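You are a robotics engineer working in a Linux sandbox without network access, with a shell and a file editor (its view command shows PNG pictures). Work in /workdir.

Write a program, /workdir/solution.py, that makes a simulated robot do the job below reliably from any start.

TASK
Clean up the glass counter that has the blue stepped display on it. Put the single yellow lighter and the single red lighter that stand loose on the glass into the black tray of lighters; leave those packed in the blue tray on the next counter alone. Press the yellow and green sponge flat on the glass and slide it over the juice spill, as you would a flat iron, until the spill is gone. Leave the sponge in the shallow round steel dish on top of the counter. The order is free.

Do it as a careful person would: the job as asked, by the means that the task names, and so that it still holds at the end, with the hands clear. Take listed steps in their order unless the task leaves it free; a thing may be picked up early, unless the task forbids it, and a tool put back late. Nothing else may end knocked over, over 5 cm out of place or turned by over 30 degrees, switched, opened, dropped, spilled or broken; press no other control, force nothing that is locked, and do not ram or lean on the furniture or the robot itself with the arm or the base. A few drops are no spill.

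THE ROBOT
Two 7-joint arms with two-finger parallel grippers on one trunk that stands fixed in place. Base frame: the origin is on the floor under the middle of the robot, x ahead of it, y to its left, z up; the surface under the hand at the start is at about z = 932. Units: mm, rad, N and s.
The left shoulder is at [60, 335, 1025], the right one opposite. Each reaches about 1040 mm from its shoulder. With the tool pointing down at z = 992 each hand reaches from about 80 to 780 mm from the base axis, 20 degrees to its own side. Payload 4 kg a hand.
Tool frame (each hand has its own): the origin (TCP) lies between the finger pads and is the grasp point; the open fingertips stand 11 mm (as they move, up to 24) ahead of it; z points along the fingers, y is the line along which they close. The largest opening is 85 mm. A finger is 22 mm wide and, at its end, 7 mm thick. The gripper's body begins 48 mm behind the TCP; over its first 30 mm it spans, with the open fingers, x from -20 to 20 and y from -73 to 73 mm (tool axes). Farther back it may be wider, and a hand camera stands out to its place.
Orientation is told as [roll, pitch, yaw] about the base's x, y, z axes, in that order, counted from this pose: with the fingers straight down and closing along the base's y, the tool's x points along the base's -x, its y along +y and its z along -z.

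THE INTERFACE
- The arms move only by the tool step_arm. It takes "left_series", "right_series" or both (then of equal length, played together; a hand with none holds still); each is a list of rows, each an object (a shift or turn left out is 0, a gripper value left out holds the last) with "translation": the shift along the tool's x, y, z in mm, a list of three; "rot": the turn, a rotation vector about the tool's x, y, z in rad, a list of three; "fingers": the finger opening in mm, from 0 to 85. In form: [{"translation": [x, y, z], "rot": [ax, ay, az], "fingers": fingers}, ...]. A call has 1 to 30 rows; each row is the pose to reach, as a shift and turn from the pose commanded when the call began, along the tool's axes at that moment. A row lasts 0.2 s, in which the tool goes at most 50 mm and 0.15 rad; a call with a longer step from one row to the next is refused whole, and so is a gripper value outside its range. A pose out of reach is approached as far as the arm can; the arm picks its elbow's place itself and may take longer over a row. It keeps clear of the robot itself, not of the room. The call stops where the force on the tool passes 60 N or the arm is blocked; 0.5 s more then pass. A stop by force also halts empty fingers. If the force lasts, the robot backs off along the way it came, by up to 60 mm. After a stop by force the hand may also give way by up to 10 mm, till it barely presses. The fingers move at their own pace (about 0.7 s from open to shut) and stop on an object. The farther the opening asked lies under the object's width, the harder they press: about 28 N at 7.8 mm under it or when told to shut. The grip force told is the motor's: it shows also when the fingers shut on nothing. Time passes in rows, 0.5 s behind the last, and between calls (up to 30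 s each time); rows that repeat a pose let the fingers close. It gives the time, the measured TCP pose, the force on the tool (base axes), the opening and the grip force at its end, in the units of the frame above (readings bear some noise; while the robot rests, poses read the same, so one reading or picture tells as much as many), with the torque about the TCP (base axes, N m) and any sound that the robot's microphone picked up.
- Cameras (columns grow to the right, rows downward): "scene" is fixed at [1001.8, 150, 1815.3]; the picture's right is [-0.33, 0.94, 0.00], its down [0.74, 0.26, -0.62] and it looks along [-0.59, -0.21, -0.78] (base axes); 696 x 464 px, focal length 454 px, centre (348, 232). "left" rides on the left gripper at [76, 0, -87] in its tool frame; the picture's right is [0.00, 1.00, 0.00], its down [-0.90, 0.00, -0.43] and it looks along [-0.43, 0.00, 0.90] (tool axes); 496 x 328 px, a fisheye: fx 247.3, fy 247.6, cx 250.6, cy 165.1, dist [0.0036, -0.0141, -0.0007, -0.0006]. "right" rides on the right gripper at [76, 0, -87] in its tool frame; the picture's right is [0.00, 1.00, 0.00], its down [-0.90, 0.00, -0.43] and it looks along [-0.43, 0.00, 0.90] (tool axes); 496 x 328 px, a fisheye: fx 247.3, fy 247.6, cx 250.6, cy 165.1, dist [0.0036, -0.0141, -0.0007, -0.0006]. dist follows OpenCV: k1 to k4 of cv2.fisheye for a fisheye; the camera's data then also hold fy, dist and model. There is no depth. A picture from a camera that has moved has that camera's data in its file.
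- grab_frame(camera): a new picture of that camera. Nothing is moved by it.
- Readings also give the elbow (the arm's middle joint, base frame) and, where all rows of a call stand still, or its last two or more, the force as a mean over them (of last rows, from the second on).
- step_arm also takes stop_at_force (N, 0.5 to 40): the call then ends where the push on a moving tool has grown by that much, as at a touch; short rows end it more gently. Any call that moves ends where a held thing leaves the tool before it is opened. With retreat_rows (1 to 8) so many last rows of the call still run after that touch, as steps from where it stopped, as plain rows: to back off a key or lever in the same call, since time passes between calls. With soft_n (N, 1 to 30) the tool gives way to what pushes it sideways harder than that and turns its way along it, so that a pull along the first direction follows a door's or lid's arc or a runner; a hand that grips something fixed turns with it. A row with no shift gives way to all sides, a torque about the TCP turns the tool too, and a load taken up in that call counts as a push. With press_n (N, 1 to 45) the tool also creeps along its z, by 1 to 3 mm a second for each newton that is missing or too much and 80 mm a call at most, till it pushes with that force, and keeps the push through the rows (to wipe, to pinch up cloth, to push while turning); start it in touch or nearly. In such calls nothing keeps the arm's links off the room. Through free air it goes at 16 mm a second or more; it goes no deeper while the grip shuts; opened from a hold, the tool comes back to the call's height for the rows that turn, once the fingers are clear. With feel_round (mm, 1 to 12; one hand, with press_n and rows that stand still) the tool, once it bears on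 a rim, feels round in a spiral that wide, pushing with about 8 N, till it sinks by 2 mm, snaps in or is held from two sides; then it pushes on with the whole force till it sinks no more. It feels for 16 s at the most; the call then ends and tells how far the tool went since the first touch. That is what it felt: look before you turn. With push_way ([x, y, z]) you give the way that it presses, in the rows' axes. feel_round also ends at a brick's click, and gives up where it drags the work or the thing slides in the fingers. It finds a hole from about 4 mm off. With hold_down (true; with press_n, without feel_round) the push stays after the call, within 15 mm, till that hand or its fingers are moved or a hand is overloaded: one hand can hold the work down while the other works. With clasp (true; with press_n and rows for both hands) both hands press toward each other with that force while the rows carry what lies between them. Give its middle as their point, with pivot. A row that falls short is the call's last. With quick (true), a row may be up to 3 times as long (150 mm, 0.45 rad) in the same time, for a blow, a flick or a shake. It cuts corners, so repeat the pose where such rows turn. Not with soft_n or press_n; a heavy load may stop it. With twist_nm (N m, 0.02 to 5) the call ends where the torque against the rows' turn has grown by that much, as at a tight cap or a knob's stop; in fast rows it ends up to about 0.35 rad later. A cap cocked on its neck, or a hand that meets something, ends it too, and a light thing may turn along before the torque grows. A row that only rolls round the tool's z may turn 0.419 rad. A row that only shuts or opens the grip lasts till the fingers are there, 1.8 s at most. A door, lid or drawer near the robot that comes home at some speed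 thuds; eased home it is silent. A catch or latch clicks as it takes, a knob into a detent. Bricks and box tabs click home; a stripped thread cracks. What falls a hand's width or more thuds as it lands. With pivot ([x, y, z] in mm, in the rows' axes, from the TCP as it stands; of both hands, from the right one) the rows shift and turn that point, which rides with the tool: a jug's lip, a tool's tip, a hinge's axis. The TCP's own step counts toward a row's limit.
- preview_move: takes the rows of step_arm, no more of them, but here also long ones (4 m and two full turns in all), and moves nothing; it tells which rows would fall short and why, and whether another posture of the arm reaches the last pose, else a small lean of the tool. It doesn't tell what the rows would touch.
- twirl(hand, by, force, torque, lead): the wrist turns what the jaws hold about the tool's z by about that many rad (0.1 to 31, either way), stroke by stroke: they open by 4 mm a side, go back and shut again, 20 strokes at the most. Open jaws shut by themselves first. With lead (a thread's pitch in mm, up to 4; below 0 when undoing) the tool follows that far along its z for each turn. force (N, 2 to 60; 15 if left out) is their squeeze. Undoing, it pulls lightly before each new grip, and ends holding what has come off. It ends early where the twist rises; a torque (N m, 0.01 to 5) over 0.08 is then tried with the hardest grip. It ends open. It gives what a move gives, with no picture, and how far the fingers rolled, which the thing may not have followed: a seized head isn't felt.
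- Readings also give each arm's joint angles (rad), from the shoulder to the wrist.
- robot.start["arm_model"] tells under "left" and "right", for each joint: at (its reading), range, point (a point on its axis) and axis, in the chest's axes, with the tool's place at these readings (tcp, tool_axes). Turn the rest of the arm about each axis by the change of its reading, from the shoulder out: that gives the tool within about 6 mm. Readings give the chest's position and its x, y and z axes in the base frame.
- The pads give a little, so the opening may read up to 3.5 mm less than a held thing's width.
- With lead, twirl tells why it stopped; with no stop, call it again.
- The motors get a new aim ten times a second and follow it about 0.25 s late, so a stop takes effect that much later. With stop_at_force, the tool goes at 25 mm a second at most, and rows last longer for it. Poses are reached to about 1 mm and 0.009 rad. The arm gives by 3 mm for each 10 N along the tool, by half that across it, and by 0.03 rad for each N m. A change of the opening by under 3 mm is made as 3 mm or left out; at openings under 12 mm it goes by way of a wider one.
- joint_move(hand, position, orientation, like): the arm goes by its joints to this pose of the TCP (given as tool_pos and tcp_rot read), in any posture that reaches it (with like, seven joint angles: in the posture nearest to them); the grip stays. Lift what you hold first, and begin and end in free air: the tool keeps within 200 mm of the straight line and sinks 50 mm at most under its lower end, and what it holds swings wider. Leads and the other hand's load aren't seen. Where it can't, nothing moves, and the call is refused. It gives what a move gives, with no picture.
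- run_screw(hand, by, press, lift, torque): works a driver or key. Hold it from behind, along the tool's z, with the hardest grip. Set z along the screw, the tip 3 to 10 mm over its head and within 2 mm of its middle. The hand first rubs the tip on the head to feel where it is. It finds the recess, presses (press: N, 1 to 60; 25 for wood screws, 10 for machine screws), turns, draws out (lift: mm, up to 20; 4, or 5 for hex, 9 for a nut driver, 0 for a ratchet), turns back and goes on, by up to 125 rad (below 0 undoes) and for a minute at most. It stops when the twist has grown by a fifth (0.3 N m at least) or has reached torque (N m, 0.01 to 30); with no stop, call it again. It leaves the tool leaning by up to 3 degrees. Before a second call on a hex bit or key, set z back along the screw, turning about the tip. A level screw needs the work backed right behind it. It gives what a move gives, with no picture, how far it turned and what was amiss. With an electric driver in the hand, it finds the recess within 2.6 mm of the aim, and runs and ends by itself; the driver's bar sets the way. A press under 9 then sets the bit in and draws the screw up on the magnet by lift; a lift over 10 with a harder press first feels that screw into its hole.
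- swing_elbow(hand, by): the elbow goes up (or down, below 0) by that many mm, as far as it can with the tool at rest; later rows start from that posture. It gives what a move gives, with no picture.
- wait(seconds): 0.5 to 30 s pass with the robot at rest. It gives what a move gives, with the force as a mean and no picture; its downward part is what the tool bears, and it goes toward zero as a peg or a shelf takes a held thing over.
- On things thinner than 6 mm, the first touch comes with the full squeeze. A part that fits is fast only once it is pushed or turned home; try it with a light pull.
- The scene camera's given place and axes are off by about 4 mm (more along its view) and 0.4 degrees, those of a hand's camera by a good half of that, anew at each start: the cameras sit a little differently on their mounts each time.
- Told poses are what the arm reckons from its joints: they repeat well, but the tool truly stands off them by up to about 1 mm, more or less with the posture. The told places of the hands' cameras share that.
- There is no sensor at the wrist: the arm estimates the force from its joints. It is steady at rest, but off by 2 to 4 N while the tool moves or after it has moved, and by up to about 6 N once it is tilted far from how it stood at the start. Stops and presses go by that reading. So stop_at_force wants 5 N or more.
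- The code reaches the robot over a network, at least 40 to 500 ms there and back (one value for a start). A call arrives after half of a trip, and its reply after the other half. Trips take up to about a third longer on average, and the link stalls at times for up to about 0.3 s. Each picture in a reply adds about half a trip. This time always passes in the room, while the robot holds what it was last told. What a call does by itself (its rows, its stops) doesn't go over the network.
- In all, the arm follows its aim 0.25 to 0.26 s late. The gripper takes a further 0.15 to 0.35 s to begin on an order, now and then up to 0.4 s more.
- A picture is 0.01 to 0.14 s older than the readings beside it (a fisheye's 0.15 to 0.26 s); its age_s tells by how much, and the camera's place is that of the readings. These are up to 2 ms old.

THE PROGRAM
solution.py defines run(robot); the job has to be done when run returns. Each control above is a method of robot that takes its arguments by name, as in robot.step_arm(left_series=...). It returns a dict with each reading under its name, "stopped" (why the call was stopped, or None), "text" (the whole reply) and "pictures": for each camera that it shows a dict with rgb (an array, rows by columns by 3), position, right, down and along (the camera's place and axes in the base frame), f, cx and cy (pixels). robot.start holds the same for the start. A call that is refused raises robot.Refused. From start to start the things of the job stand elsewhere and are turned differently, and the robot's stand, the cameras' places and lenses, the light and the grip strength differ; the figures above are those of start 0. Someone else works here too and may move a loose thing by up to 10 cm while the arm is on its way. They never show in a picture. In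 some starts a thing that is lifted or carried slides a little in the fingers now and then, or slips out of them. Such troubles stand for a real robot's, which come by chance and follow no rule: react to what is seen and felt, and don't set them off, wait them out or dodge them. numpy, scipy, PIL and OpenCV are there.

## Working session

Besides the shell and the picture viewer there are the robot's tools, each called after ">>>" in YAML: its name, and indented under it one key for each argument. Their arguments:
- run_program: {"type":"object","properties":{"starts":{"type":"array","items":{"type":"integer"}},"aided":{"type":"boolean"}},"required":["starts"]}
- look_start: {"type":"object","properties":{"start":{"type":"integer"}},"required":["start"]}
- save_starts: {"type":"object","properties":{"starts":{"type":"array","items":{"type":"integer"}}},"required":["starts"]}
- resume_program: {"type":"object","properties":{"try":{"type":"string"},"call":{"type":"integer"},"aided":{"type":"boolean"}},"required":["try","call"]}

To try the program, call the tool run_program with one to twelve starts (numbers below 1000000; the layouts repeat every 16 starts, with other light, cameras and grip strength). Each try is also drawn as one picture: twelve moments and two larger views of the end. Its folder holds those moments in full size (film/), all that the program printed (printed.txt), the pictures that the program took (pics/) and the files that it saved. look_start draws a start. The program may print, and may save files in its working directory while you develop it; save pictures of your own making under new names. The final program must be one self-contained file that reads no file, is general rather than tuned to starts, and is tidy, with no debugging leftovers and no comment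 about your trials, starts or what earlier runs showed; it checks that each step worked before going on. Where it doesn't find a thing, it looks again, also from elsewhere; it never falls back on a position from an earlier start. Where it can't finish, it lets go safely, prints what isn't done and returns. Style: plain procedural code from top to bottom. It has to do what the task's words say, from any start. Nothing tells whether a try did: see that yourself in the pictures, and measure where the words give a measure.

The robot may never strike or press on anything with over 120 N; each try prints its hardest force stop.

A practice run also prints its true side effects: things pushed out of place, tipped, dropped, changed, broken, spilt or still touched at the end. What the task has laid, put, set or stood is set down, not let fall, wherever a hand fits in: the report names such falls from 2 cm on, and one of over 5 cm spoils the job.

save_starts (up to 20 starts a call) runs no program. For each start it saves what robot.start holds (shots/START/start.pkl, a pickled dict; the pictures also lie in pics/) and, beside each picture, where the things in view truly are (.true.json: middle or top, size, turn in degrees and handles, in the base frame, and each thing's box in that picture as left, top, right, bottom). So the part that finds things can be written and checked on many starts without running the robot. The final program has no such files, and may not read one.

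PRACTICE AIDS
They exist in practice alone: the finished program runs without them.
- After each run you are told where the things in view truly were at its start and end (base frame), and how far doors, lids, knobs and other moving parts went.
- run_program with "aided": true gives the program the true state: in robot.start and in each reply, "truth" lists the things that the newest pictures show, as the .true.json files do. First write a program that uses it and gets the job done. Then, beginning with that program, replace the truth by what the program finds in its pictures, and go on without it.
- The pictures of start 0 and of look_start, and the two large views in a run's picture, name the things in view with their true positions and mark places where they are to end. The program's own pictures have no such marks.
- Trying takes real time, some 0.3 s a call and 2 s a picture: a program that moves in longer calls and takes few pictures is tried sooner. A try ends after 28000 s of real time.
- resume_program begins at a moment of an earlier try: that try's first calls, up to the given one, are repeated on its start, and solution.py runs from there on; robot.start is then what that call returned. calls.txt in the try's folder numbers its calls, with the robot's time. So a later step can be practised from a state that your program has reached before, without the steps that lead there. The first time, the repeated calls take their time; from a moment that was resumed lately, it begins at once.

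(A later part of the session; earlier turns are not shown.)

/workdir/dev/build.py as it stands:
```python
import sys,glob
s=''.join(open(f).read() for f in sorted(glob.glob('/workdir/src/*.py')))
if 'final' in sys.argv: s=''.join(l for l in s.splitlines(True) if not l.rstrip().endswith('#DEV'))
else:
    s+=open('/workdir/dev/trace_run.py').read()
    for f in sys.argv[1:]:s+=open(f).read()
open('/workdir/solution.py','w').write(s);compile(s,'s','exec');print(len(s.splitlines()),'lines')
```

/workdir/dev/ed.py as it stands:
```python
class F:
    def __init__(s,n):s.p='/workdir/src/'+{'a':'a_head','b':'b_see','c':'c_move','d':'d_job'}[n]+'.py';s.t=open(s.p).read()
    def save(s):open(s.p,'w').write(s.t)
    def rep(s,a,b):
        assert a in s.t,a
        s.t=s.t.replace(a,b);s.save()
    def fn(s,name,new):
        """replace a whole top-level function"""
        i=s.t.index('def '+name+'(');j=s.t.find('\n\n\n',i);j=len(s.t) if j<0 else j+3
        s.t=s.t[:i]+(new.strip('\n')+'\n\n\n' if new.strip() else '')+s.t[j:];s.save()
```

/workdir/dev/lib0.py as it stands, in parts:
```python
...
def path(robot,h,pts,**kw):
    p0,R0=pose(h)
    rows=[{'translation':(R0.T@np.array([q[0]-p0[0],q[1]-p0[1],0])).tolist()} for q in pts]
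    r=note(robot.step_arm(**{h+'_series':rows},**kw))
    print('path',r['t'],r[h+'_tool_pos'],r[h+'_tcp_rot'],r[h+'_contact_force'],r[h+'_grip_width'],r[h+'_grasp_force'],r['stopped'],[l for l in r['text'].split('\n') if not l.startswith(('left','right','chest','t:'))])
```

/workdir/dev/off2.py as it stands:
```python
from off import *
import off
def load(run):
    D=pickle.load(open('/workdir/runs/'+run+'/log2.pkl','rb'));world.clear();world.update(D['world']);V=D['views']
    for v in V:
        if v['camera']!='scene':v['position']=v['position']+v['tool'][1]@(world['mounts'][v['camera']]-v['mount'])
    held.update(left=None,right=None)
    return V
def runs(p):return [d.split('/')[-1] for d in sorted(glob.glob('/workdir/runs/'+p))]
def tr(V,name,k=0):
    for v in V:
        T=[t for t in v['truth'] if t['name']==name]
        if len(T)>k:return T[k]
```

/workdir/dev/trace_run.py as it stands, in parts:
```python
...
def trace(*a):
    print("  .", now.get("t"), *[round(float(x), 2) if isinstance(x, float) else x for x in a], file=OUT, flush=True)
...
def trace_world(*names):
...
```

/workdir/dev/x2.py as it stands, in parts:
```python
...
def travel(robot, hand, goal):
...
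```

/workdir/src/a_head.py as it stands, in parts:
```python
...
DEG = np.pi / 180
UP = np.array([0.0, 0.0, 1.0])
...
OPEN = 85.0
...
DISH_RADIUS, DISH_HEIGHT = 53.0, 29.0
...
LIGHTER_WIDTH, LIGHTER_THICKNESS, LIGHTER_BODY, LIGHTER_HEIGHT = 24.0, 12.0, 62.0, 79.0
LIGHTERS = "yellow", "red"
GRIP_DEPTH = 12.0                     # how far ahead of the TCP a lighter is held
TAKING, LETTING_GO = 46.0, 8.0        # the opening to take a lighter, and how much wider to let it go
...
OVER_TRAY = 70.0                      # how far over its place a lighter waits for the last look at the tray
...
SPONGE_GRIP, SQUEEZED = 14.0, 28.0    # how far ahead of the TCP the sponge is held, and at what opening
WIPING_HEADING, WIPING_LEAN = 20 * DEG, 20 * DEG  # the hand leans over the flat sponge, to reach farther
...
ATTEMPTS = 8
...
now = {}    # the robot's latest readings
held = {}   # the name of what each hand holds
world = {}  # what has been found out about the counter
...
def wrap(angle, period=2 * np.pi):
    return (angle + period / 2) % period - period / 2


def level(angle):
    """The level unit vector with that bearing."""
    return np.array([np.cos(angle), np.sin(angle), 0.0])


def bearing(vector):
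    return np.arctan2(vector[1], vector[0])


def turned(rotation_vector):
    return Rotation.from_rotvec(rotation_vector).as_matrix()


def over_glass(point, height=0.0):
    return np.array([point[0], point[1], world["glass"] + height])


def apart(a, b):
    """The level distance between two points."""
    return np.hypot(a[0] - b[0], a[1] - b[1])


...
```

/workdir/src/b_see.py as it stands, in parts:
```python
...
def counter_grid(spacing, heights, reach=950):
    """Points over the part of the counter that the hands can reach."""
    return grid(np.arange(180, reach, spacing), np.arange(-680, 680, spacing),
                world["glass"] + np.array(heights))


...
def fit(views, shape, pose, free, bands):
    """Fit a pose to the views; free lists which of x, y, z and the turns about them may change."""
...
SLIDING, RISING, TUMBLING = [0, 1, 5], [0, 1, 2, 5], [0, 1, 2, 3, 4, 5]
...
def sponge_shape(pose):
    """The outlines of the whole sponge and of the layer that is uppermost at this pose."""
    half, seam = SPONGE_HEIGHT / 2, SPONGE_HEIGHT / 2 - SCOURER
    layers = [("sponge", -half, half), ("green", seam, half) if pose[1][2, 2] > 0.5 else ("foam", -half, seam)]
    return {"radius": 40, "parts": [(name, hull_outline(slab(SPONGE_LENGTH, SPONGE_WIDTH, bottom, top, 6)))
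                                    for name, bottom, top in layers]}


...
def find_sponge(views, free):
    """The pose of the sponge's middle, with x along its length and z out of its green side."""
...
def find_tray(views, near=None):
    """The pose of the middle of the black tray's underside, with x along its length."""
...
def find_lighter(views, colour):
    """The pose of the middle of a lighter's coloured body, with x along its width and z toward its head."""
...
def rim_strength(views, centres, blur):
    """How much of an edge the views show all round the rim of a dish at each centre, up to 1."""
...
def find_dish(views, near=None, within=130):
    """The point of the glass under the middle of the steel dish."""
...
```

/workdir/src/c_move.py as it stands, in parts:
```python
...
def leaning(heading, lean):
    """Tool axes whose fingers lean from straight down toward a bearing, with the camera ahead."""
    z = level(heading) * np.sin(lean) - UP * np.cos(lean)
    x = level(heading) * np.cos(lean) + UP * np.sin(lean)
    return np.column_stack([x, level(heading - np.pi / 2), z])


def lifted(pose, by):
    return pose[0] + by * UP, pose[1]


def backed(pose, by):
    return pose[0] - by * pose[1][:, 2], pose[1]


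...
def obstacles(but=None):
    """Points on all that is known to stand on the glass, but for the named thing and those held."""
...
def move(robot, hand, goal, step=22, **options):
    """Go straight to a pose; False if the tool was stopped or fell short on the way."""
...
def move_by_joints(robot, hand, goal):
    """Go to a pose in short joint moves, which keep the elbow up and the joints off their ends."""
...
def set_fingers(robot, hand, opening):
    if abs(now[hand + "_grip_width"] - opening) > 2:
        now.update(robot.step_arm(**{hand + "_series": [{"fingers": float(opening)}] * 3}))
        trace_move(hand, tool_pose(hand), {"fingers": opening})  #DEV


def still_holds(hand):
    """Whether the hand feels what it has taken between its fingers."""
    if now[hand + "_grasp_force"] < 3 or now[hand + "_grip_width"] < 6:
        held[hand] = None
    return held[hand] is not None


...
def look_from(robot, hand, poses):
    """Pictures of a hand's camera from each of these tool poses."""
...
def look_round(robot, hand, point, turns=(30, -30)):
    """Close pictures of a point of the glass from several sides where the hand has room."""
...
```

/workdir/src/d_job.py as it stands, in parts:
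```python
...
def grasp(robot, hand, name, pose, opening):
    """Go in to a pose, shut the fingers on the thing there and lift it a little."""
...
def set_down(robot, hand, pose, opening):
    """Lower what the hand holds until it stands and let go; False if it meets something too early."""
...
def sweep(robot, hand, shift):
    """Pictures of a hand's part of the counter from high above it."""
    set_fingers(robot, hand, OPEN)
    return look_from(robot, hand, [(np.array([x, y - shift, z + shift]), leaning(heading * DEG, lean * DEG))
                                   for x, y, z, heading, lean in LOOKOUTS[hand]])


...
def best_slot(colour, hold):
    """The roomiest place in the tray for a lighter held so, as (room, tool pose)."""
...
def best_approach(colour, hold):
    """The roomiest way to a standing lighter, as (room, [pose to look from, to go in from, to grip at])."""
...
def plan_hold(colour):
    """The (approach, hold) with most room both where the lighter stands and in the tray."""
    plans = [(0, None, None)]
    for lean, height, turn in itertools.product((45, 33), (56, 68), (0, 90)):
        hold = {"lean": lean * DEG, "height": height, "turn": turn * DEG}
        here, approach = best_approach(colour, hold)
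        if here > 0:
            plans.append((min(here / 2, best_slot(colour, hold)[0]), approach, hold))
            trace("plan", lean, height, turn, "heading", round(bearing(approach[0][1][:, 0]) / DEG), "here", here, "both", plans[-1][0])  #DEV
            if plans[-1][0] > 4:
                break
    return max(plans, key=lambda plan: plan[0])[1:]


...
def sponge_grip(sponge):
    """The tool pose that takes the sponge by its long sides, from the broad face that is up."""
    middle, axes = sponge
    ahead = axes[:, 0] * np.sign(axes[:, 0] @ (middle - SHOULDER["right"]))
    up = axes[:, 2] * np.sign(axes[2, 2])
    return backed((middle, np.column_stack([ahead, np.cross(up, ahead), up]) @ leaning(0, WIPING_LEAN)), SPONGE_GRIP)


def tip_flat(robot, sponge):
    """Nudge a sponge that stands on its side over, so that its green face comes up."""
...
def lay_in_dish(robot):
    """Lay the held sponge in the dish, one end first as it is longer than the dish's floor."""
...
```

```bash
cd /workdir/dev && cat > t19.py <<'E'
from off2 import *
for r in runs('01[257]*'):
    Q=[];off.trace=lambda *a:Q.append(float(a[1]))
    V=load(r);vs=V[-2:]
    if world['sponge'] is None:continue
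    d=off.find_dish(vs,world['dish']);t=tr(vs,'used ashtray');s=tr(vs,'sponge')
    C=counter_grid(4,[DISH_HEIGHT]).reshape(-1,3);a=apart(C.T,world['dish']);C=C[a<130];a=a[a<130];q=rim_strength(vs,C,1.5)
    print(r,Q,None if d is None else d-(t['top'] if t else world['dish']),round(q[a<6].max(),2),round(q[a>15].max(),2))
E
python3 t19.py
```

```text
012_start10 [0.62] [-1.5  1.  -3.1] 0.63 0.26
012_start11 [0.59] [ 0.5  2.  -2.5] 0.56 0.29
012_start12 [0.58] [ 3.   0.5 -5.6] 0.58 0.29
012_start13 [0.51] [ 2.5  0.5 -4. ] 0.5 0.3
012_start2 [0.63] [ 1.   2.  -3.9] 0.62 0.29
012_start5 [0.62] [ 1.   1.  -2.6] 0.63 0.35
012_start8 [0.54] [ 0.   0.5 -1.5] 0.58 0.24
012_start9 [0.56] [ 0.5  1.  -2.9] 0.59 0.3
015_start36 [0.52] [ 0.5  1.  -4.3] 0.5 0.26
015_start50 [0.61] [-0.5  1.  -2.8] 0.54 0.29
015_start56 [0.57] [-1.   1.5 -3.6] 0.53 0.27
015_start57 [0.57] [ 0.5  0.5 -2.6] 0.56 0.28
017_start46 [0.5] [ 2.5  2.5 -5. ] 0.49 0.31
```

```bash
cd /workdir && grep -h -B1 "found dish" runs/01[257]*/trace.txt | grep quality | awk '{print $4}' | sort | tr '\n' ' '; echo; grep -h -B1 "found tray" runs/01[2357]*/trace.txt | grep quality | awk '{print $4}' | sort | tr '\n' ' '; echo;  grep -h "found tray" runs/01[2357]*/trace.txt | sed 's/.*ERR//' | tr -d '[]' | awk '{d=sqrt($1*$1+$2*$2); if(d>2.5||$4>1.5||$4<-1.5)print}' | head -20
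```

```text
0.45 0.45 0.47 0.47 0.51 0.51 0.51 0.51 0.52 0.53 0.53 0.53 0.59 
0.56 0.57 0.58 0.6 0.61 0.62 0.63 0.63 0.64 0.64 0.64 0.65 0.66 0.66 0.66 0.66 0.66 0.66 0.67 0.67 0.67 0.67 0.67 0.68 0.68 0.68 0.68 0.69 0.69 0.7 0.7 0.7 0.71 0.71 0.71 0.72 0.72 0.74 
 -1.6 -2.1  1.5  0.5
 -1.2 -3.1 -0.  -0.4
 -2.4 -2.8  0.1 -0.1
 -2.  -1.7  0.1  0. 
 -4.2 -2.   1.4  0.2
 -3.  -0.8  2.5  0.5
 -3.4  0.1  0.2  0.7
 -3.9 -0.2  1.6  0. 
 -2.7 -0.8  1.6  0.3
 -4.3  0.1  0.5 -0. 
 -2.6  0.1  0.5  0.7
 -2.9 -2.3  0.1  0.1
 -4.2 -3.8 -0.3 -0. 
 -2.3 -1.3 -0.3  0.7
 -2.4 -1.2  0.2  0. 
  2.8 -2.6  0.4  0.3
 -3.1 -5.3  1.4 -0.2
 -1.7 -2.5  1.4  0.1
 -1.7 -3.   1.4  0.1
```

```bash
cd /workdir && for d in runs/01[2357]*; do echo -n "${d:5} "; grep -h "found tray" $d/trace.txt | sed 's/.*ERR//' | tr '\n' ' '; grep -h "plan " $d/trace.txt | awk '{printf "%s ", $NF}'; echo; done
```

```text
012_start10  [-0.7 -1.4  0.9 -0.2]  [-0.3 -0.5  0.9 -0.2]  [-0.4 -1.3  0.9  0.1] 6.37 7.91 
012_start11  [-1.6 -2.1  1.5  0.5]  [-1.6  0.1  1.5  0.4]  [-0.9 -0.2  1.5  0.8] 6.37 7.97 
012_start12  [ 2.1 -0.2 -1.6  0. ]  [ 0.4 -0.5 -1.6 -0.1]  [-0.8 -0.6 -1.6  0.5] 6.37 7.97 
012_start13  [-1.2 -3.1 -0.  -0.4]  [-1.4  0.4 -0.   0. ]  [-1.3  0.1 -0.   0.3] 6.37 7.97 
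012_start2  [-2.4 -2.8  0.1 -0.1]  [-2.  -1.7  0.1  0. ]  [-2.4 -0.6  0.1  0. ] 0.78 -1.65 4.3 -1.65 0.82 -1.35 0.65 
012_start5  [-4.2 -2.   1.4  0.2]  [-1.2 -0.2  1.4 -0.3]  [-1.3 -0.6  1.4 -0.8] 6.37 7.97 
012_start8  [-3.  -0.8  2.5  0.5]  [-1.6 -0.2  2.5  0.5]  [-2.1 -0.9  2.5  0.7] 6.37 7.97 
012_start9  [-0.4 -0.2  1.1 -0.1]  [-1.  -0.2  1.1  0.5]  [-0.7 -0.2  1.1  0.2] 6.37 7.97 
013_start0  [ 0.1  1.   1.5 -0.2]  [ 0.5  1.1  1.5 -0.1] 6.37 6.37 7.97 6.37 6.37 
013_start1  [-0.9  0.3 -1.2 -0.2]  [ 0.1  0.6 -1.2  0.1]  [-0.5  0.1 -1.2 -0.4] 6.37 6.37 7.97 6.37 
013_start3  [-3.4  0.1  0.2  0.7]  [-0.8 -0.1  0.2  0.6]  [-0.4 -0.1  0.2  0.4] 6.37 6.37 7.89 6.37 6.37 
013_start4  [-3.9 -0.2  1.6  0. ]  [-2.7 -0.8  1.6  0.3] 6.37 6.37 7.97 
013_start6  [-4.3  0.1  0.5 -0. ]  [-2.6  0.1  0.5  0.7]  [-1.9  0.6  0.5  0.5] 6.37 6.37 7.97 7.97 
013_start7  [-2.9 -2.3  0.1  0.1]  [-0.7 -1.7  0.1  0.3]  [-1.  -1.7  0.1  0.4] 6.37 6.37 7.78 6.24 
015_start36  [-4.2 -3.8 -0.3 -0. ]  [-2.  -0.5 -0.3  0.1]  [-2.3 -1.3 -0.3  0.7] 6.37 7.97 6.37 
015_start46  [ 0.3 -0.4 -1.2  0.3]  [-0.6 -0.7 -1.2  0.9]  [-0.9 -0.7 -1.2  0.6] 6.37 7.97 6.37 
015_start47  [-0.8 -1.9  1.4  0.3]  [-0.9 -0.6  1.4  0.3]  [-1.5 -1.3  1.4  1. ] 6.37 7.97 6.37 
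015_start50  [ 1.1 -0.3  0.2  0.2]  [-1.7 -1.1  0.2  0.1]  [-2.4 -1.2  0.2  0. ] 0.78 -1.65 4.3 -1.65 0.66 -1.37 2.3 0.78 -1.65 4.3 
015_start56  [ 2.8 -2.6  0.4  0.3]  [ 1.8 -1.5  0.4  0.6]  [ 0.7 -1.7  0.4  0.6] 6.37 7.97 6.37 
015_start57  [-3.1 -5.3  1.4 -0.2]  [-1.7 -2.5  1.4  0.1]  [-1.7 -3.   1.4  0.1] 6.37 7.97 6.37 
017_start46  [ 0.4 -0.5 -1.   0.3] 
```

```bash
cd /workdir && cat > /tmp/e.py <<'E'
import sys;sys.path.insert(0,'/workdir/dev')
from ed import F
a,b,c,d=F('a'),F('b'),F('c'),F('d')
b.rep('over_glass(centres[np.argmax(strength)]))], 0.3)','over_glass(centres[np.argmax(strength)]))], 0.35)')
d.rep('''else LIGHTER_THICKNESS) + LETTING_GO
''','''else LIGHTER_THICKNESS) + LETTING_GO / 2
''')
d.fn('stand_in_tray','''
def stand_in_tray(robot, colour, hold):
    """Carry the held lighter over the tray, see that the tray is still there and set it in."""
    sidesteps = [0, 3, -3, 0]
    for _ in range(len(sidesteps)):
        free, pose = best_slot(colour, hold)
        views = look_from(robot, "left", [lifted(pose, OVER_TRAY)]) if free > -1 else []
        if not views:
            return False
        before, tray = world["tray"], find_tray(views, world["tray"])
        world["tray"] = tray
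        trace_world("tray")  #DEV
        if tray is None:
            return False
        turn = turned(wrap(bearing(tray[1][:, 0]) - bearing(before[1][:, 0]), np.pi) * UP)
        slot = tray[0] + turn @ (pose[0] - before[0]) + sidesteps[0] * tray[1][:, 1], turn @ pose[1]
        if apart(slot[0], pose[0]) > 10:
            continue
        if (move(robot, "left", lifted(slot, OVER_TRAY))
                and set_down(robot, "left", slot, now["left_grip_width"] + LETTING_GO)):
            world[colour] = (backed(slot, -GRIP_DEPTH)[0] + (LIGHTER_BODY / 2 - hold["height"]) * UP,
                             turned((bearing(slot[1][:, 0]) + hold["turn"]) * UP))
            return True
        if not still_holds("left"):
            return False
        sidesteps.pop(0)
    return False
''')
d.fn('take_sponge','''
def close_in(robot, sponge):
    """Bring the open hand down to the sponge, looking on the way; gives its pose, or None if it has gone."""
    for distance in (80, 28):
        views = look_from(robot, "right", [backed(sponge_grip(sponge), distance)])
        quality, seen = fit(views, sponge_shape(sponge), sponge, SLIDING, [8, 4])
        trace("close look", quality, seen[0] - sponge[0])  #DEV
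        if quality < 0.45 or apart(seen[0], sponge[0]) > 12:
            return None
        sponge = seen
    return sponge


def take_sponge(robot):
    """Find the sponge and take it up."""
    for attempt in range(ATTEMPTS):
        set_fingers(robot, "right", OPEN)
        sponge = world["sponge"] or find_sponge(sweep(robot, "right", attempt % 4 * 12), TUMBLING)
        world["sponge"] = sponge; trace_world("sponge")  #DEV
        world["sponge"] = None
        if sponge is None:
            continue
        if abs(sponge[1][2, 2]) < 0.6:
            tip_flat(robot, sponge)
            continue
        sponge = close_in(robot, sponge)
        if sponge is not None and grasp(robot, "right", "sponge", sponge_grip(sponge), SQUEEZED):
            return True
    return False
''')
d.rep('''    world["sponge"] = find_sponge(look_round(robot, "right", dish), TUMBLING)
    trace_world("sponge")  #DEV
    return world["sponge"] is not None and apart(world["sponge"][0], dish) < 18
''','''    views = look_round(robot, "right", dish)
    sponge, dish = find_sponge(views, TUMBLING), find_dish(views, dish)
    world.update(sponge=sponge, dish=dish)
    trace_world("sponge", "dish")  #DEV
    return sponge is not None and dish is not None and apart(sponge[0], dish) < 18
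''')
E
python3 /tmp/e.py; cd dev; cat > t20.py <<'E'
# plans for lighters moved by up to 10 cm
from off2 import *
from multiprocessing import Pool
def one(r):
    off.trace=lambda *a:0
    V=load(r);rng=np.random.default_rng(1);out=[]
    world['sponge']=None;base={c:find_lighter(V[1:10],c) for c in LIGHTERS};end={c:world[c] for c in LIGHTERS}
    for k in range(12):
        c=LIGHTERS[k%2];world.update(base)
        if c=='red':world['yellow']=end['yellow']
        P=obstacles(c)
        while 1:
            p=base[c][0]+level(rng.uniform(0,7))*rng.uniform(40,100)
            if apart(P.T,p).min()>25:break
        world[c]=p,base[c][1]
        ap,hold=plan_hold(c)
        if hold is None:out.append((c,(p-base[c][0])[:2],round(max(best_approach(c,dict(lean=l*DEG,height=68,turn=t*DEG))[0] for l in(45,33) for t in(0,90))),[np.round(max(best_approach(c,dict(lean=l*DEG,height=68,turn=t*DEG))[0] for t in(0,90))) for l in (0,15,60)]))
    return r,out
with Pool(2) as p:
    for r,o in p.map(one,runs('012*')+runs('015*')):print(r,len(o),*o)
E
time python3 t20.py | sed 's/array//g;s/np.float64//g'
```

```text
012_start10 0
012_start11 0
012_start12 0
012_start13 0
012_start2 0
012_start5 0
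012_start8 0
012_start9 0
015_start36 0
015_start46 0
015_start47 0
015_start50 0
015_start56 0
015_start57 0
real	3m13.884s
user	5m53.145s
sys	0m2.474s
```

```bash
cd /workdir && sed -i 's/itertools.product((45, 33), (56, 68), (0, 90))/itertools.product((45, 33, 55), (56, 68), (0, 90))/' src/d_job.py && cat > dev/x5.py <<'E'

# practice only: leave the sponge on its side, then take it again and lay it in the dish
def put_lighter_away(robot, colour): return True
def wipe_spill(robot):
    p, R = world["taken at"]["right"]; spot = over_glass([world["dish"][0] + 10, world["dish"][1] - 190], 110)
    flat = leaning(0, WIPING_LEAN)
    travel(robot, "right", (spot, flat))
    rolled = turned([75 * DEG, 0, 0]) @ flat
    move_by_joints(robot, "right", (spot, rolled)); move(robot, "right", (spot - 42 * UP, rolled), 6, stop_at_force=10)
    set_fingers(robot, "right", 76); held["right"] = None
    now.update(robot.step_arm(right_series=[{"translation": [0, 0, -110]}] * 3, quick=True))
    return True
E
python3 dev/build.py dev/x5.py
```

```text
1317 lines
```

>>> run_program:
  starts: [64,66,70]
  aided: true

```text
start 64: the program ran to its end; ended at 203 s after 94 calls; force stops 0; side effects: none; picture: runs/018_start64/film.png
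truly, at the start (base frame, mm): lighter middle [517.0, 208.0, 981.0], turned -37.0 degrees; black lighter tray top [737.0, -83.0, 946.0], turned 94.0 degrees; lighter middle [553.0, 270.0, 981.0], turned -57.0 degrees; sponge middle [350.0, -502.0, 958.0]; used ashtray top [347.0, -22.0, 946.0], turned -179.0 degrees; rolling paper box middle [561.0, -190.0, 981.0], turned -87.0 degrees; rolling paper box middle [561.0, -190.0, 955.0], turned -90.0 degrees; used steel ashtray middle [347.0, -22.0, 956.0], turned -179.0 degrees; rolling paper box middle [557.0, 40.0, 981.0], turned -87.0 degrees; rolling paper box middle [532.0, -392.0, 955.0], turned -85.0 degrees; rolling paper box middle [557.0, 40.0, 955.0], turned -82.0 degrees; pouch pack middle [484.0, 474.0, 1069.0], turned -87.0 degrees; pouch pack middle [550.0, 478.0, 1154.0], turned -87.0 degrees; pouch pack middle [417.0, 470.0, 984.0], turned -87.0 degrees; incense box middle [737.0, 221.0, 1012.0], turned -57.0 degrees; incense box middle [722.0, 300.0, 1012.0], turned -67.0 degrees
truly, at the end (base frame, mm): lighter middle [517.0, 208.0, 981.0], turned -37.0 degrees; black lighter tray top [737.0, -83.0, 946.0], turned 94.0 degrees; lighter middle [553.0, 270.0, 981.0], turned -57.0 degrees; sponge middle [340.0, -22.0, 977.0]; used ashtray top [347.0, -22.0, 946.0], turned -179.0 degrees; pouch pack middle [484.0, 474.0, 1069.0], turned -87.0 degrees; pouch pack middle [417.0, 470.0, 984.0], turned -87.0 degrees; pouch pack middle [481.0, 532.0, 1069.0], turned -86.0 degrees; pouch pack middle [415.0, 528.0, 984.0], turned -86.0 degrees; pouch pack middle [476.0, 590.0, 1069.0], turned -87.0 degrees; pouch pack middle [411.0, 587.0, 984.0], turned -86.0 degrees; rolling paper box middle [532.0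, -392.0, 955.0], turned -85.0 degrees; blue counter display middle [518.0, 528.0, 1117.0], turned -87.0 degrees; rolling paper box middle [561.0, -190.0, 981.0], turned -87.0 degrees; rolling paper box middle [561.0, -190.0, 955.0], turned -90.0 degrees; used steel ashtray middle [347.0, -22.0, 956.0], turned -179.0 degrees
Done: put the yellow lighter into the tray
Done: put the red lighter into the tray
Done: wipe the spill away
Done: leave the sponge in the dish
cpu 20 t 202.8 pictures 22

start 66: the program ran to its end; ended at 192 s after 95 calls; force stops 0; side effects: none; picture: runs/018_start66/film.png
truly, at the start (base frame, mm): lighter middle [564.0, 274.0, 976.0], turned -35.0 degrees; black lighter tray top [790.0, 190.0, 941.0], turned -172.0 degrees; lighter middle [598.0, 337.0, 976.0], turned -55.0 degrees; sponge middle [400.0, -250.0, 953.0]; used ashtray top [401.0, -49.0, 940.0], turned 67.0 degrees; used steel ashtray middle [401.0, -49.0, 951.0], turned 67.0 degrees; pouch pack middle [523.0, 539.0, 1063.0], turned -85.0 degrees; pouch pack middle [456.0, 533.0, 978.0], turned -85.0 degrees; pouch pack middle [589.0, 545.0, 1148.0], turned -85.0 degrees; pouch pack middle [518.0, 597.0, 1063.0], turned -85.0 degrees; pouch pack middle [452.0, 591.0, 978.0], turned -84.0 degrees; rolling paper box middle [619.0, -123.0, 975.0], turned -85.0 degrees; rolling paper box middle [609.0, 107.0, 975.0], turned -85.0 degrees; pouch pack middle [583.0, 603.0, 1148.0], turned -85.0 degrees; rolling paper box middle [619.0, -123.0, 949.0], turned -88.0 degrees; rolling paper box middle [609.0, 107.0, 949.0], turned -80.0 degrees
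truly, at the end (base frame, mm): lighter middle [564.0, 274.0, 976.0], turned -35.0 degrees; lighter middle [598.0, 337.0, 976.0], turned -55.0 degrees; sponge middle [394.0, -50.0, 971.0]; used ashtray top [402.0, -49.0, 940.0], turned 67.0 degrees; pouch pack middle [523.0, 539.0, 1063.0], turned -85.0 degrees; pouch pack middle [456.0, 533.0, 978.0], turned -85.0 degrees; pouch pack middle [518.0, 597.0, 1063.0], turned -85.0 degrees; pouch pack middle [452.0, 591.0, 978.0], turned -84.0 degrees; used steel ashtray middle [402.0, -49.0, 951.0], turned 67.0 degrees; rolling paper box middle [597.0, -326.0, 949.0], turned -83.0 degrees; pouch pack middle [511.0, 655.0, 1063.0], turned -85.0 degrees; pouch pack middle [446.0, 649.0, 978.0], turned -84.0 degrees; glass taster middle [562.0, -619.0, 1035.0], turned -75.0 degrees; blue counter display middle [555.0, 594.0, 1111.0], turned -85.0 degrees
Done: put the yellow lighter into the tray
Done: put the red lighter into the tray
Done: wipe the spill away
Done: leave the sponge in the dish
cpu 19 t 192.0 pictures 22

start 70: the program ran to its end; ended at 190 s after 95 calls; force stops 0; side effects: none; picture: runs/018_start70/film.png
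truly, at the start (base frame, mm): lighter middle [477.0, 223.0, 982.0], turned -36.0 degrees; black lighter tray top [706.0, -17.0, 946.0], turned 87.0 degrees; lighter middle [512.0, 286.0, 982.0], turned -56.0 degrees; sponge middle [308.0, -256.0, 959.0]; used ashtray top [304.0, -41.0, 946.0], turned 177.0 degrees; used steel ashtray middle [304.0, -41.0, 957.0], turned 177.0 degrees; rolling paper box middle [527.0, -174.0, 981.0], turned -86.0 degrees; rolling paper box middle [520.0, 56.0, 981.0], turned -86.0 degrees; pouch pack middle [439.0, 489.0, 1069.0], turned -86.0 degrees; rolling paper box middle [520.0, 56.0, 955.0], turned -81.0 degrees; rolling paper box middle [527.0, -174.0, 955.0], turned -89.0 degrees; pouch pack middle [506.0, 494.0, 1154.0], turned -86.0 degrees; pouch pack middle [373.0, 484.0, 984.0], turned -86.0 degrees; incense box middle [680.0, 319.0, 1012.0], turned -66.0 degrees; incense box middle [696.0, 240.0, 1012.0], turned -56.0 degrees; pouch pack middle [435.0, 547.0, 1069.0], turned -85.0 degrees
truly, at the end (base frame, mm): lighter middle [477.0, 223.0, 982.0], turned -36.0 degrees; black lighter tray top [706.0, -17.0, 946.0], turned 87.0 degrees; lighter middle [512.0, 286.0, 982.0], turned -56.0 degrees; sponge middle [296.0, -43.0, 976.0]; used ashtray top [304.0, -43.0, 946.0], turned 176.0 degrees; pouch pack middle [439.0, 489.0, 1069.0], turned -86.0 degrees; pouch pack middle [373.0, 484.0, 984.0], turned -86.0 degrees; pouch pack middle [370.0, 542.0, 984.0], turned -85.0 degrees; rolling paper box middle [503.0, -376.0, 955.0], turned -84.0 degrees; blue counter display middle [473.0, 544.0, 1117.0], turned -86.0 degrees; pouch pack middle [364.0, 600.0, 984.0], turned -85.0 degrees; rolling paper box middle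 [527.0, -174.0, 981.0], turned -86.0 degrees; rolling paper box middle [527.0, -174.0, 955.0], turned -89.0 degrees; used steel ashtray middle [304.0, -43.0, 957.0], turned 176.0 degrees; glass taster middle [464.0, -670.0, 1041.0], turned -76.0 degrees; glass taster middle [493.0, -662.0, 1041.0], turned -76.0 degrees
Done: put the yellow lighter into the tray
Done: put the red lighter into the tray
Done: wipe the spill away
Done: leave the sponge in the dish
cpu 20 t 190.0 pictures 22
```

```bash
cd /workdir && for s in 64 66 70; do echo == $s; grep -E "TRUE sponge|found sponge|FOUND NO|close look|REFUSED|stopped" runs/018_start$s/trace.txt | sed 's/q \[[^]]*\]//'| cut -c4-140 | tail -n +3; done
```

```text
== 64
 76.8 found sponge [ 351.3 -502.8  959. ] -11 z [0. 0. 1.] ERR [ 1.3 -0.8  1.  -0.5]
 80.8 close look 0.82 [ 0.2 -0.   0. ]
 83.3 close look 0.8 [0.5 0.1 0. ]
 116.6 TRUE sponge [ 360. -161.  958.] -169.07 tilt None 974.0
 128.6 found sponge [ 361.4 -162.   958.4] -169 z [0. 0. 1.] ERR [ 1.4 -1.   0.4 -0.1]
 138.8 close look 0.85 [0.6 1.1 0. ]
 141.6 close look 0.85 [0.7 0.2 0. ]
 179.7 TRUE sponge [340. -22. 977.] -0.62 tilt None 1004.0
 193.2 found sponge [339.8 -22.2 979.5] 180 z [0.3 0.  1. ] ERR [-0.2 -0.2  2.5  0.5]
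== 66
 71.9 found sponge [ 401.3 -250.7  952.1] 170 z [0. 0. 1.] ERR [ 1.3 -0.7 -0.9 -0.1]
 75.8 close look 0.78 [-0.4  0.1  0. ]
 78.4 close look 0.8 [0.7 0.6 0. ]
 108.5 TRUE sponge [ 416. -193.  953.] -171.06 tilt None 968.0
 119.9 found sponge [ 417.5 -193.5  951.6] -171 z [0. 0. 1.] ERR [ 1.5 -0.5 -1.4  0.1]
 129.5 close look 0.77 [0.5 0.5 0. ]
 132.1 close look 0.8 [0.1 0.4 0. ]
 169.6 TRUE sponge [394. -50. 971.] 0.62 tilt None 1000.0
 182.8 found sponge [394.3 -50.4 974. ] -180 z [0.3 0.  0.9] ERR [ 0.3 -0.4  3.  -0.4]
== 70
 71.5 found sponge [ 310.2 -257.1  957.9] -143 z [0. 0. 1.] ERR [ 2.2 -1.1 -1.1  0.2]
 74.5 close look 0.77 [0.4 1.9 0. ]
 77.0 close look 0.77 [-0.1  0.2  0. ]
 108.5 TRUE sponge [ 315. -183.  959.] -169.07 tilt None 974.0
 119.4 found sponge [ 316.9 -183.8  956.5] -169 z [-0.   0.1  1. ] ERR [ 1.9 -0.8 -2.5  0.3]
 127.3 close look 0.74 [-0.2  0.7  0. ]
 129.9 close look 0.72 [1.1 1.2 0. ]
 166.3 TRUE sponge [296. -43. 976.] -1.23 tilt None 1006.0
 179.9 found sponge [297.8 -43.  976.5] -2 z [0.3 0.  0.9] ERR [ 1.8  0.   0.5 -0.4]
```

```bash
cd /workdir && cat > dev/x5.py <<'E'

# practice only: let the sponge tumble several times, take it again each time
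def put_lighter_away(robot, colour): return False
def use_sponge(robot, done):
  for roll, height in ((75, 105), (88, 75), (75, 130), (50, 70), (88, 110), (60, 90)):
    if not take_sponge(robot): return
    spot = over_glass([world["dish"][0] + 10, world["dish"][1] - 290], 130)
    flat = leaning(0, WIPING_LEAN)
    travel(robot, "right", (spot, flat))
    rolled = turned([roll * DEG, 0, 0]) @ flat
    move_by_joints(robot, "right", (spot, rolled)); move(robot, "right", (over_glass(spot, height), rolled), 6, stop_at_force=10)
    now.update(robot.step_arm(right_series=[{"fingers": 85}] * 4 + [{"translation": [0, 0, -100]}] * 2, quick=True)); held["right"] = None
    trace("DROPPED", roll, height)
  done["sponge"] = take_sponge(robot) and lay_in_dish(robot)
E
python3 dev/build.py dev/x5.py
```

```text
1319 lines
```

>>> run_program:
  starts: [64]
  aided: true

```text
start 64: the program ran to its end; ended at 456 s after 225 calls; force stops 0; side effects: none; picture: runs/019_start64/film.png
truly, at the start (base frame, mm): lighter middle [517.0, 208.0, 981.0], turned -37.0 degrees; black lighter tray top [737.0, -83.0, 946.0], turned 94.0 degrees; lighter middle [553.0, 270.0, 981.0], turned -57.0 degrees; sponge middle [350.0, -502.0, 958.0]; used ashtray top [347.0, -22.0, 946.0], turned -179.0 degrees; rolling paper box middle [561.0, -190.0, 981.0], turned -87.0 degrees; rolling paper box middle [561.0, -190.0, 955.0], turned -90.0 degrees; used steel ashtray middle [347.0, -22.0, 956.0], turned -179.0 degrees; rolling paper box middle [557.0, 40.0, 981.0], turned -87.0 degrees; rolling paper box middle [532.0, -392.0, 955.0], turned -85.0 degrees; rolling paper box middle [557.0, 40.0, 955.0], turned -82.0 degrees; pouch pack middle [484.0, 474.0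, 1069.0], turned -87.0 degrees; pouch pack middle [550.0, 478.0, 1154.0], turned -87.0 degrees; pouch pack middle [417.0, 470.0, 984.0], turned -87.0 degrees; incense box middle [737.0, 221.0, 1012.0], turned -57.0 degrees; incense box middle [722.0, 300.0, 1012.0], turned -67.0 degrees
truly, at the end (base frame, mm): lighter middle [517.0, 208.0, 981.0], turned -37.0 degrees; black lighter tray top [737.0, -83.0, 946.0], turned 94.0 degrees; lighter middle [553.0, 270.0, 981.0], turned -57.0 degrees; sponge middle [340.0, -21.0, 977.0]; used ashtray top [347.0, -21.0, 946.0], turned -179.0 degrees; pouch pack middle [484.0, 474.0, 1069.0], turned -87.0 degrees; pouch pack middle [417.0, 470.0, 984.0], turned -87.0 degrees; pouch pack middle [481.0, 532.0, 1069.0], turned -86.0 degrees; pouch pack middle [415.0, 528.0, 984.0], turned -86.0 degrees; pouch pack middle [476.0, 590.0, 1069.0], turned -87.0 degrees; pouch pack middle [411.0, 587.0, 984.0], turned -86.0 degrees; rolling paper box middle [532.0, -392.0, 955.0], turned -85.0 degrees; blue counter display middle [518.0, 528.0, 1117.0], turned -87.0 degrees; rolling paper box middle [561.0, -190.0, 981.0], turned -87.0 degrees; rolling paper box middle [561.0, -190.0, 955.0], turned -90.0 degrees; used steel ashtray middle [347.0, -21.0, 956.0], turned -179.0 degrees
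NOT done: put the yellow lighter into the tray
NOT done: put the red lighter into the tray
NOT done: wipe the spill away
Done: leave the sponge in the dish
cpu 46 t 455.7 pictures 52
```

```bash
cd /workdir && for s in 64; do echo == $s; grep -E "DROPP|TRUE sponge|found sponge|FOUND NO|close look|REFUSED|stopped" runs/019_start$s/trace.txt | sed 's/q \[[^]]*\]//'| cut -c4-140 | tail -n +3; done
```

```text
== 64
 75.8 found sponge [ 351.4 -503.   959.2] 169 z [0. 0. 1.] ERR [ 1.4 -1.   1.2 -0.4]
 79.8 close look 0.82 [ 0.  -0.1  0. ]
 82.5 close look 0.8 [0.7 0.4 0. ]
 103.0 DROPPED 75 105
 107.3 TRUE sponge [ 363. -253.  958.] -23.7 tilt None 974.0
 119.3 found sponge [ 364.  -254.   958.7] 156 z [ 0. -0.  1.] ERR [ 1.  -1.   0.7  0.1]
 128.2 close look 0.79 [-0.1 -0.1  0. ]
 131.0 close look 0.81 [1.  0.4 0. ]
 155.3 DROPPED 88 75
 161.2 TRUE sponge [ 359. -253.  958.] -172.32 tilt None 974.0
 173.1 found sponge [ 361.  -253.9  958.7] -172 z [ 0. -0.  1.] ERR [ 2.  -0.9  0.7  0.2]
 184.7 close look 0.78 [0.1 1.7 0. ]
 187.4 close look 0.82 [ 0.5 -0.4  0. ]
 206.9 DROPPED 75 130
 211.2 TRUE sponge [ 352. -263.  958.] -27.14 tilt None 974.0
 223.4 found sponge [ 353.5 -263.2  958.6] 153 z [-0. -0.  1.] ERR [ 1.5 -0.2  0.6  0.1]
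 233.2 close look 0.79 [0.2 0.1 0. ]
 236.0 close look 0.79 [ 0.1 -0.9  0. ]
 258.1 DROPPED 50 70
 260.3 TRUE sponge [ 360. -288.  958.] -0.64 tilt None 974.0
 272.2 found sponge [ 361.1 -288.3  958.7] 180 z [-0.  -0.1  1. ] ERR [ 1.1 -0.3  0.7  0.5]
 284.3 close look 0.81 [0.5 0.8 0. ]
 287.0 close look 0.81 [ 0.3 -0.2  0. ]
 308.3 DROPPED 88 110
 313.1 TRUE sponge [ 341. -312.  958.] -21.08 tilt None 974.0
 325.0 found sponge [ 342.8 -312.2  958.9] 159 z [-0.  -0.1  1. ] ERR [ 1.8 -0.2  0.9  0.3]
 336.6 close look 0.79 [ 0.2 -0.1  0. ]
 339.4 close look 0.78 [ 0.5 -0.   0. ]
 361.2 DROPPED 60 90
 363.7 TRUE sponge [ 358. -282.  958.] -173.59 tilt None 974.0
 375.8 found sponge [ 359.2 -281.8  959.3] -173 z [ 0. -0.  1.] ERR [1.2 0.2 1.3 0.1]
 389.7 close look 0.81 [0.8 0.6 0. ]
 392.5 close look 0.82 [ 0.6 -0.2  0. ]
 432.8 TRUE sponge [340. -21. 977.] 1.85 tilt None 1004.0
 446.4 found sponge [339.9 -22.5 980.2] -178 z [0.3 0.  1. ] ERR [-0.1 -1.5  3.2 -0.1]
```

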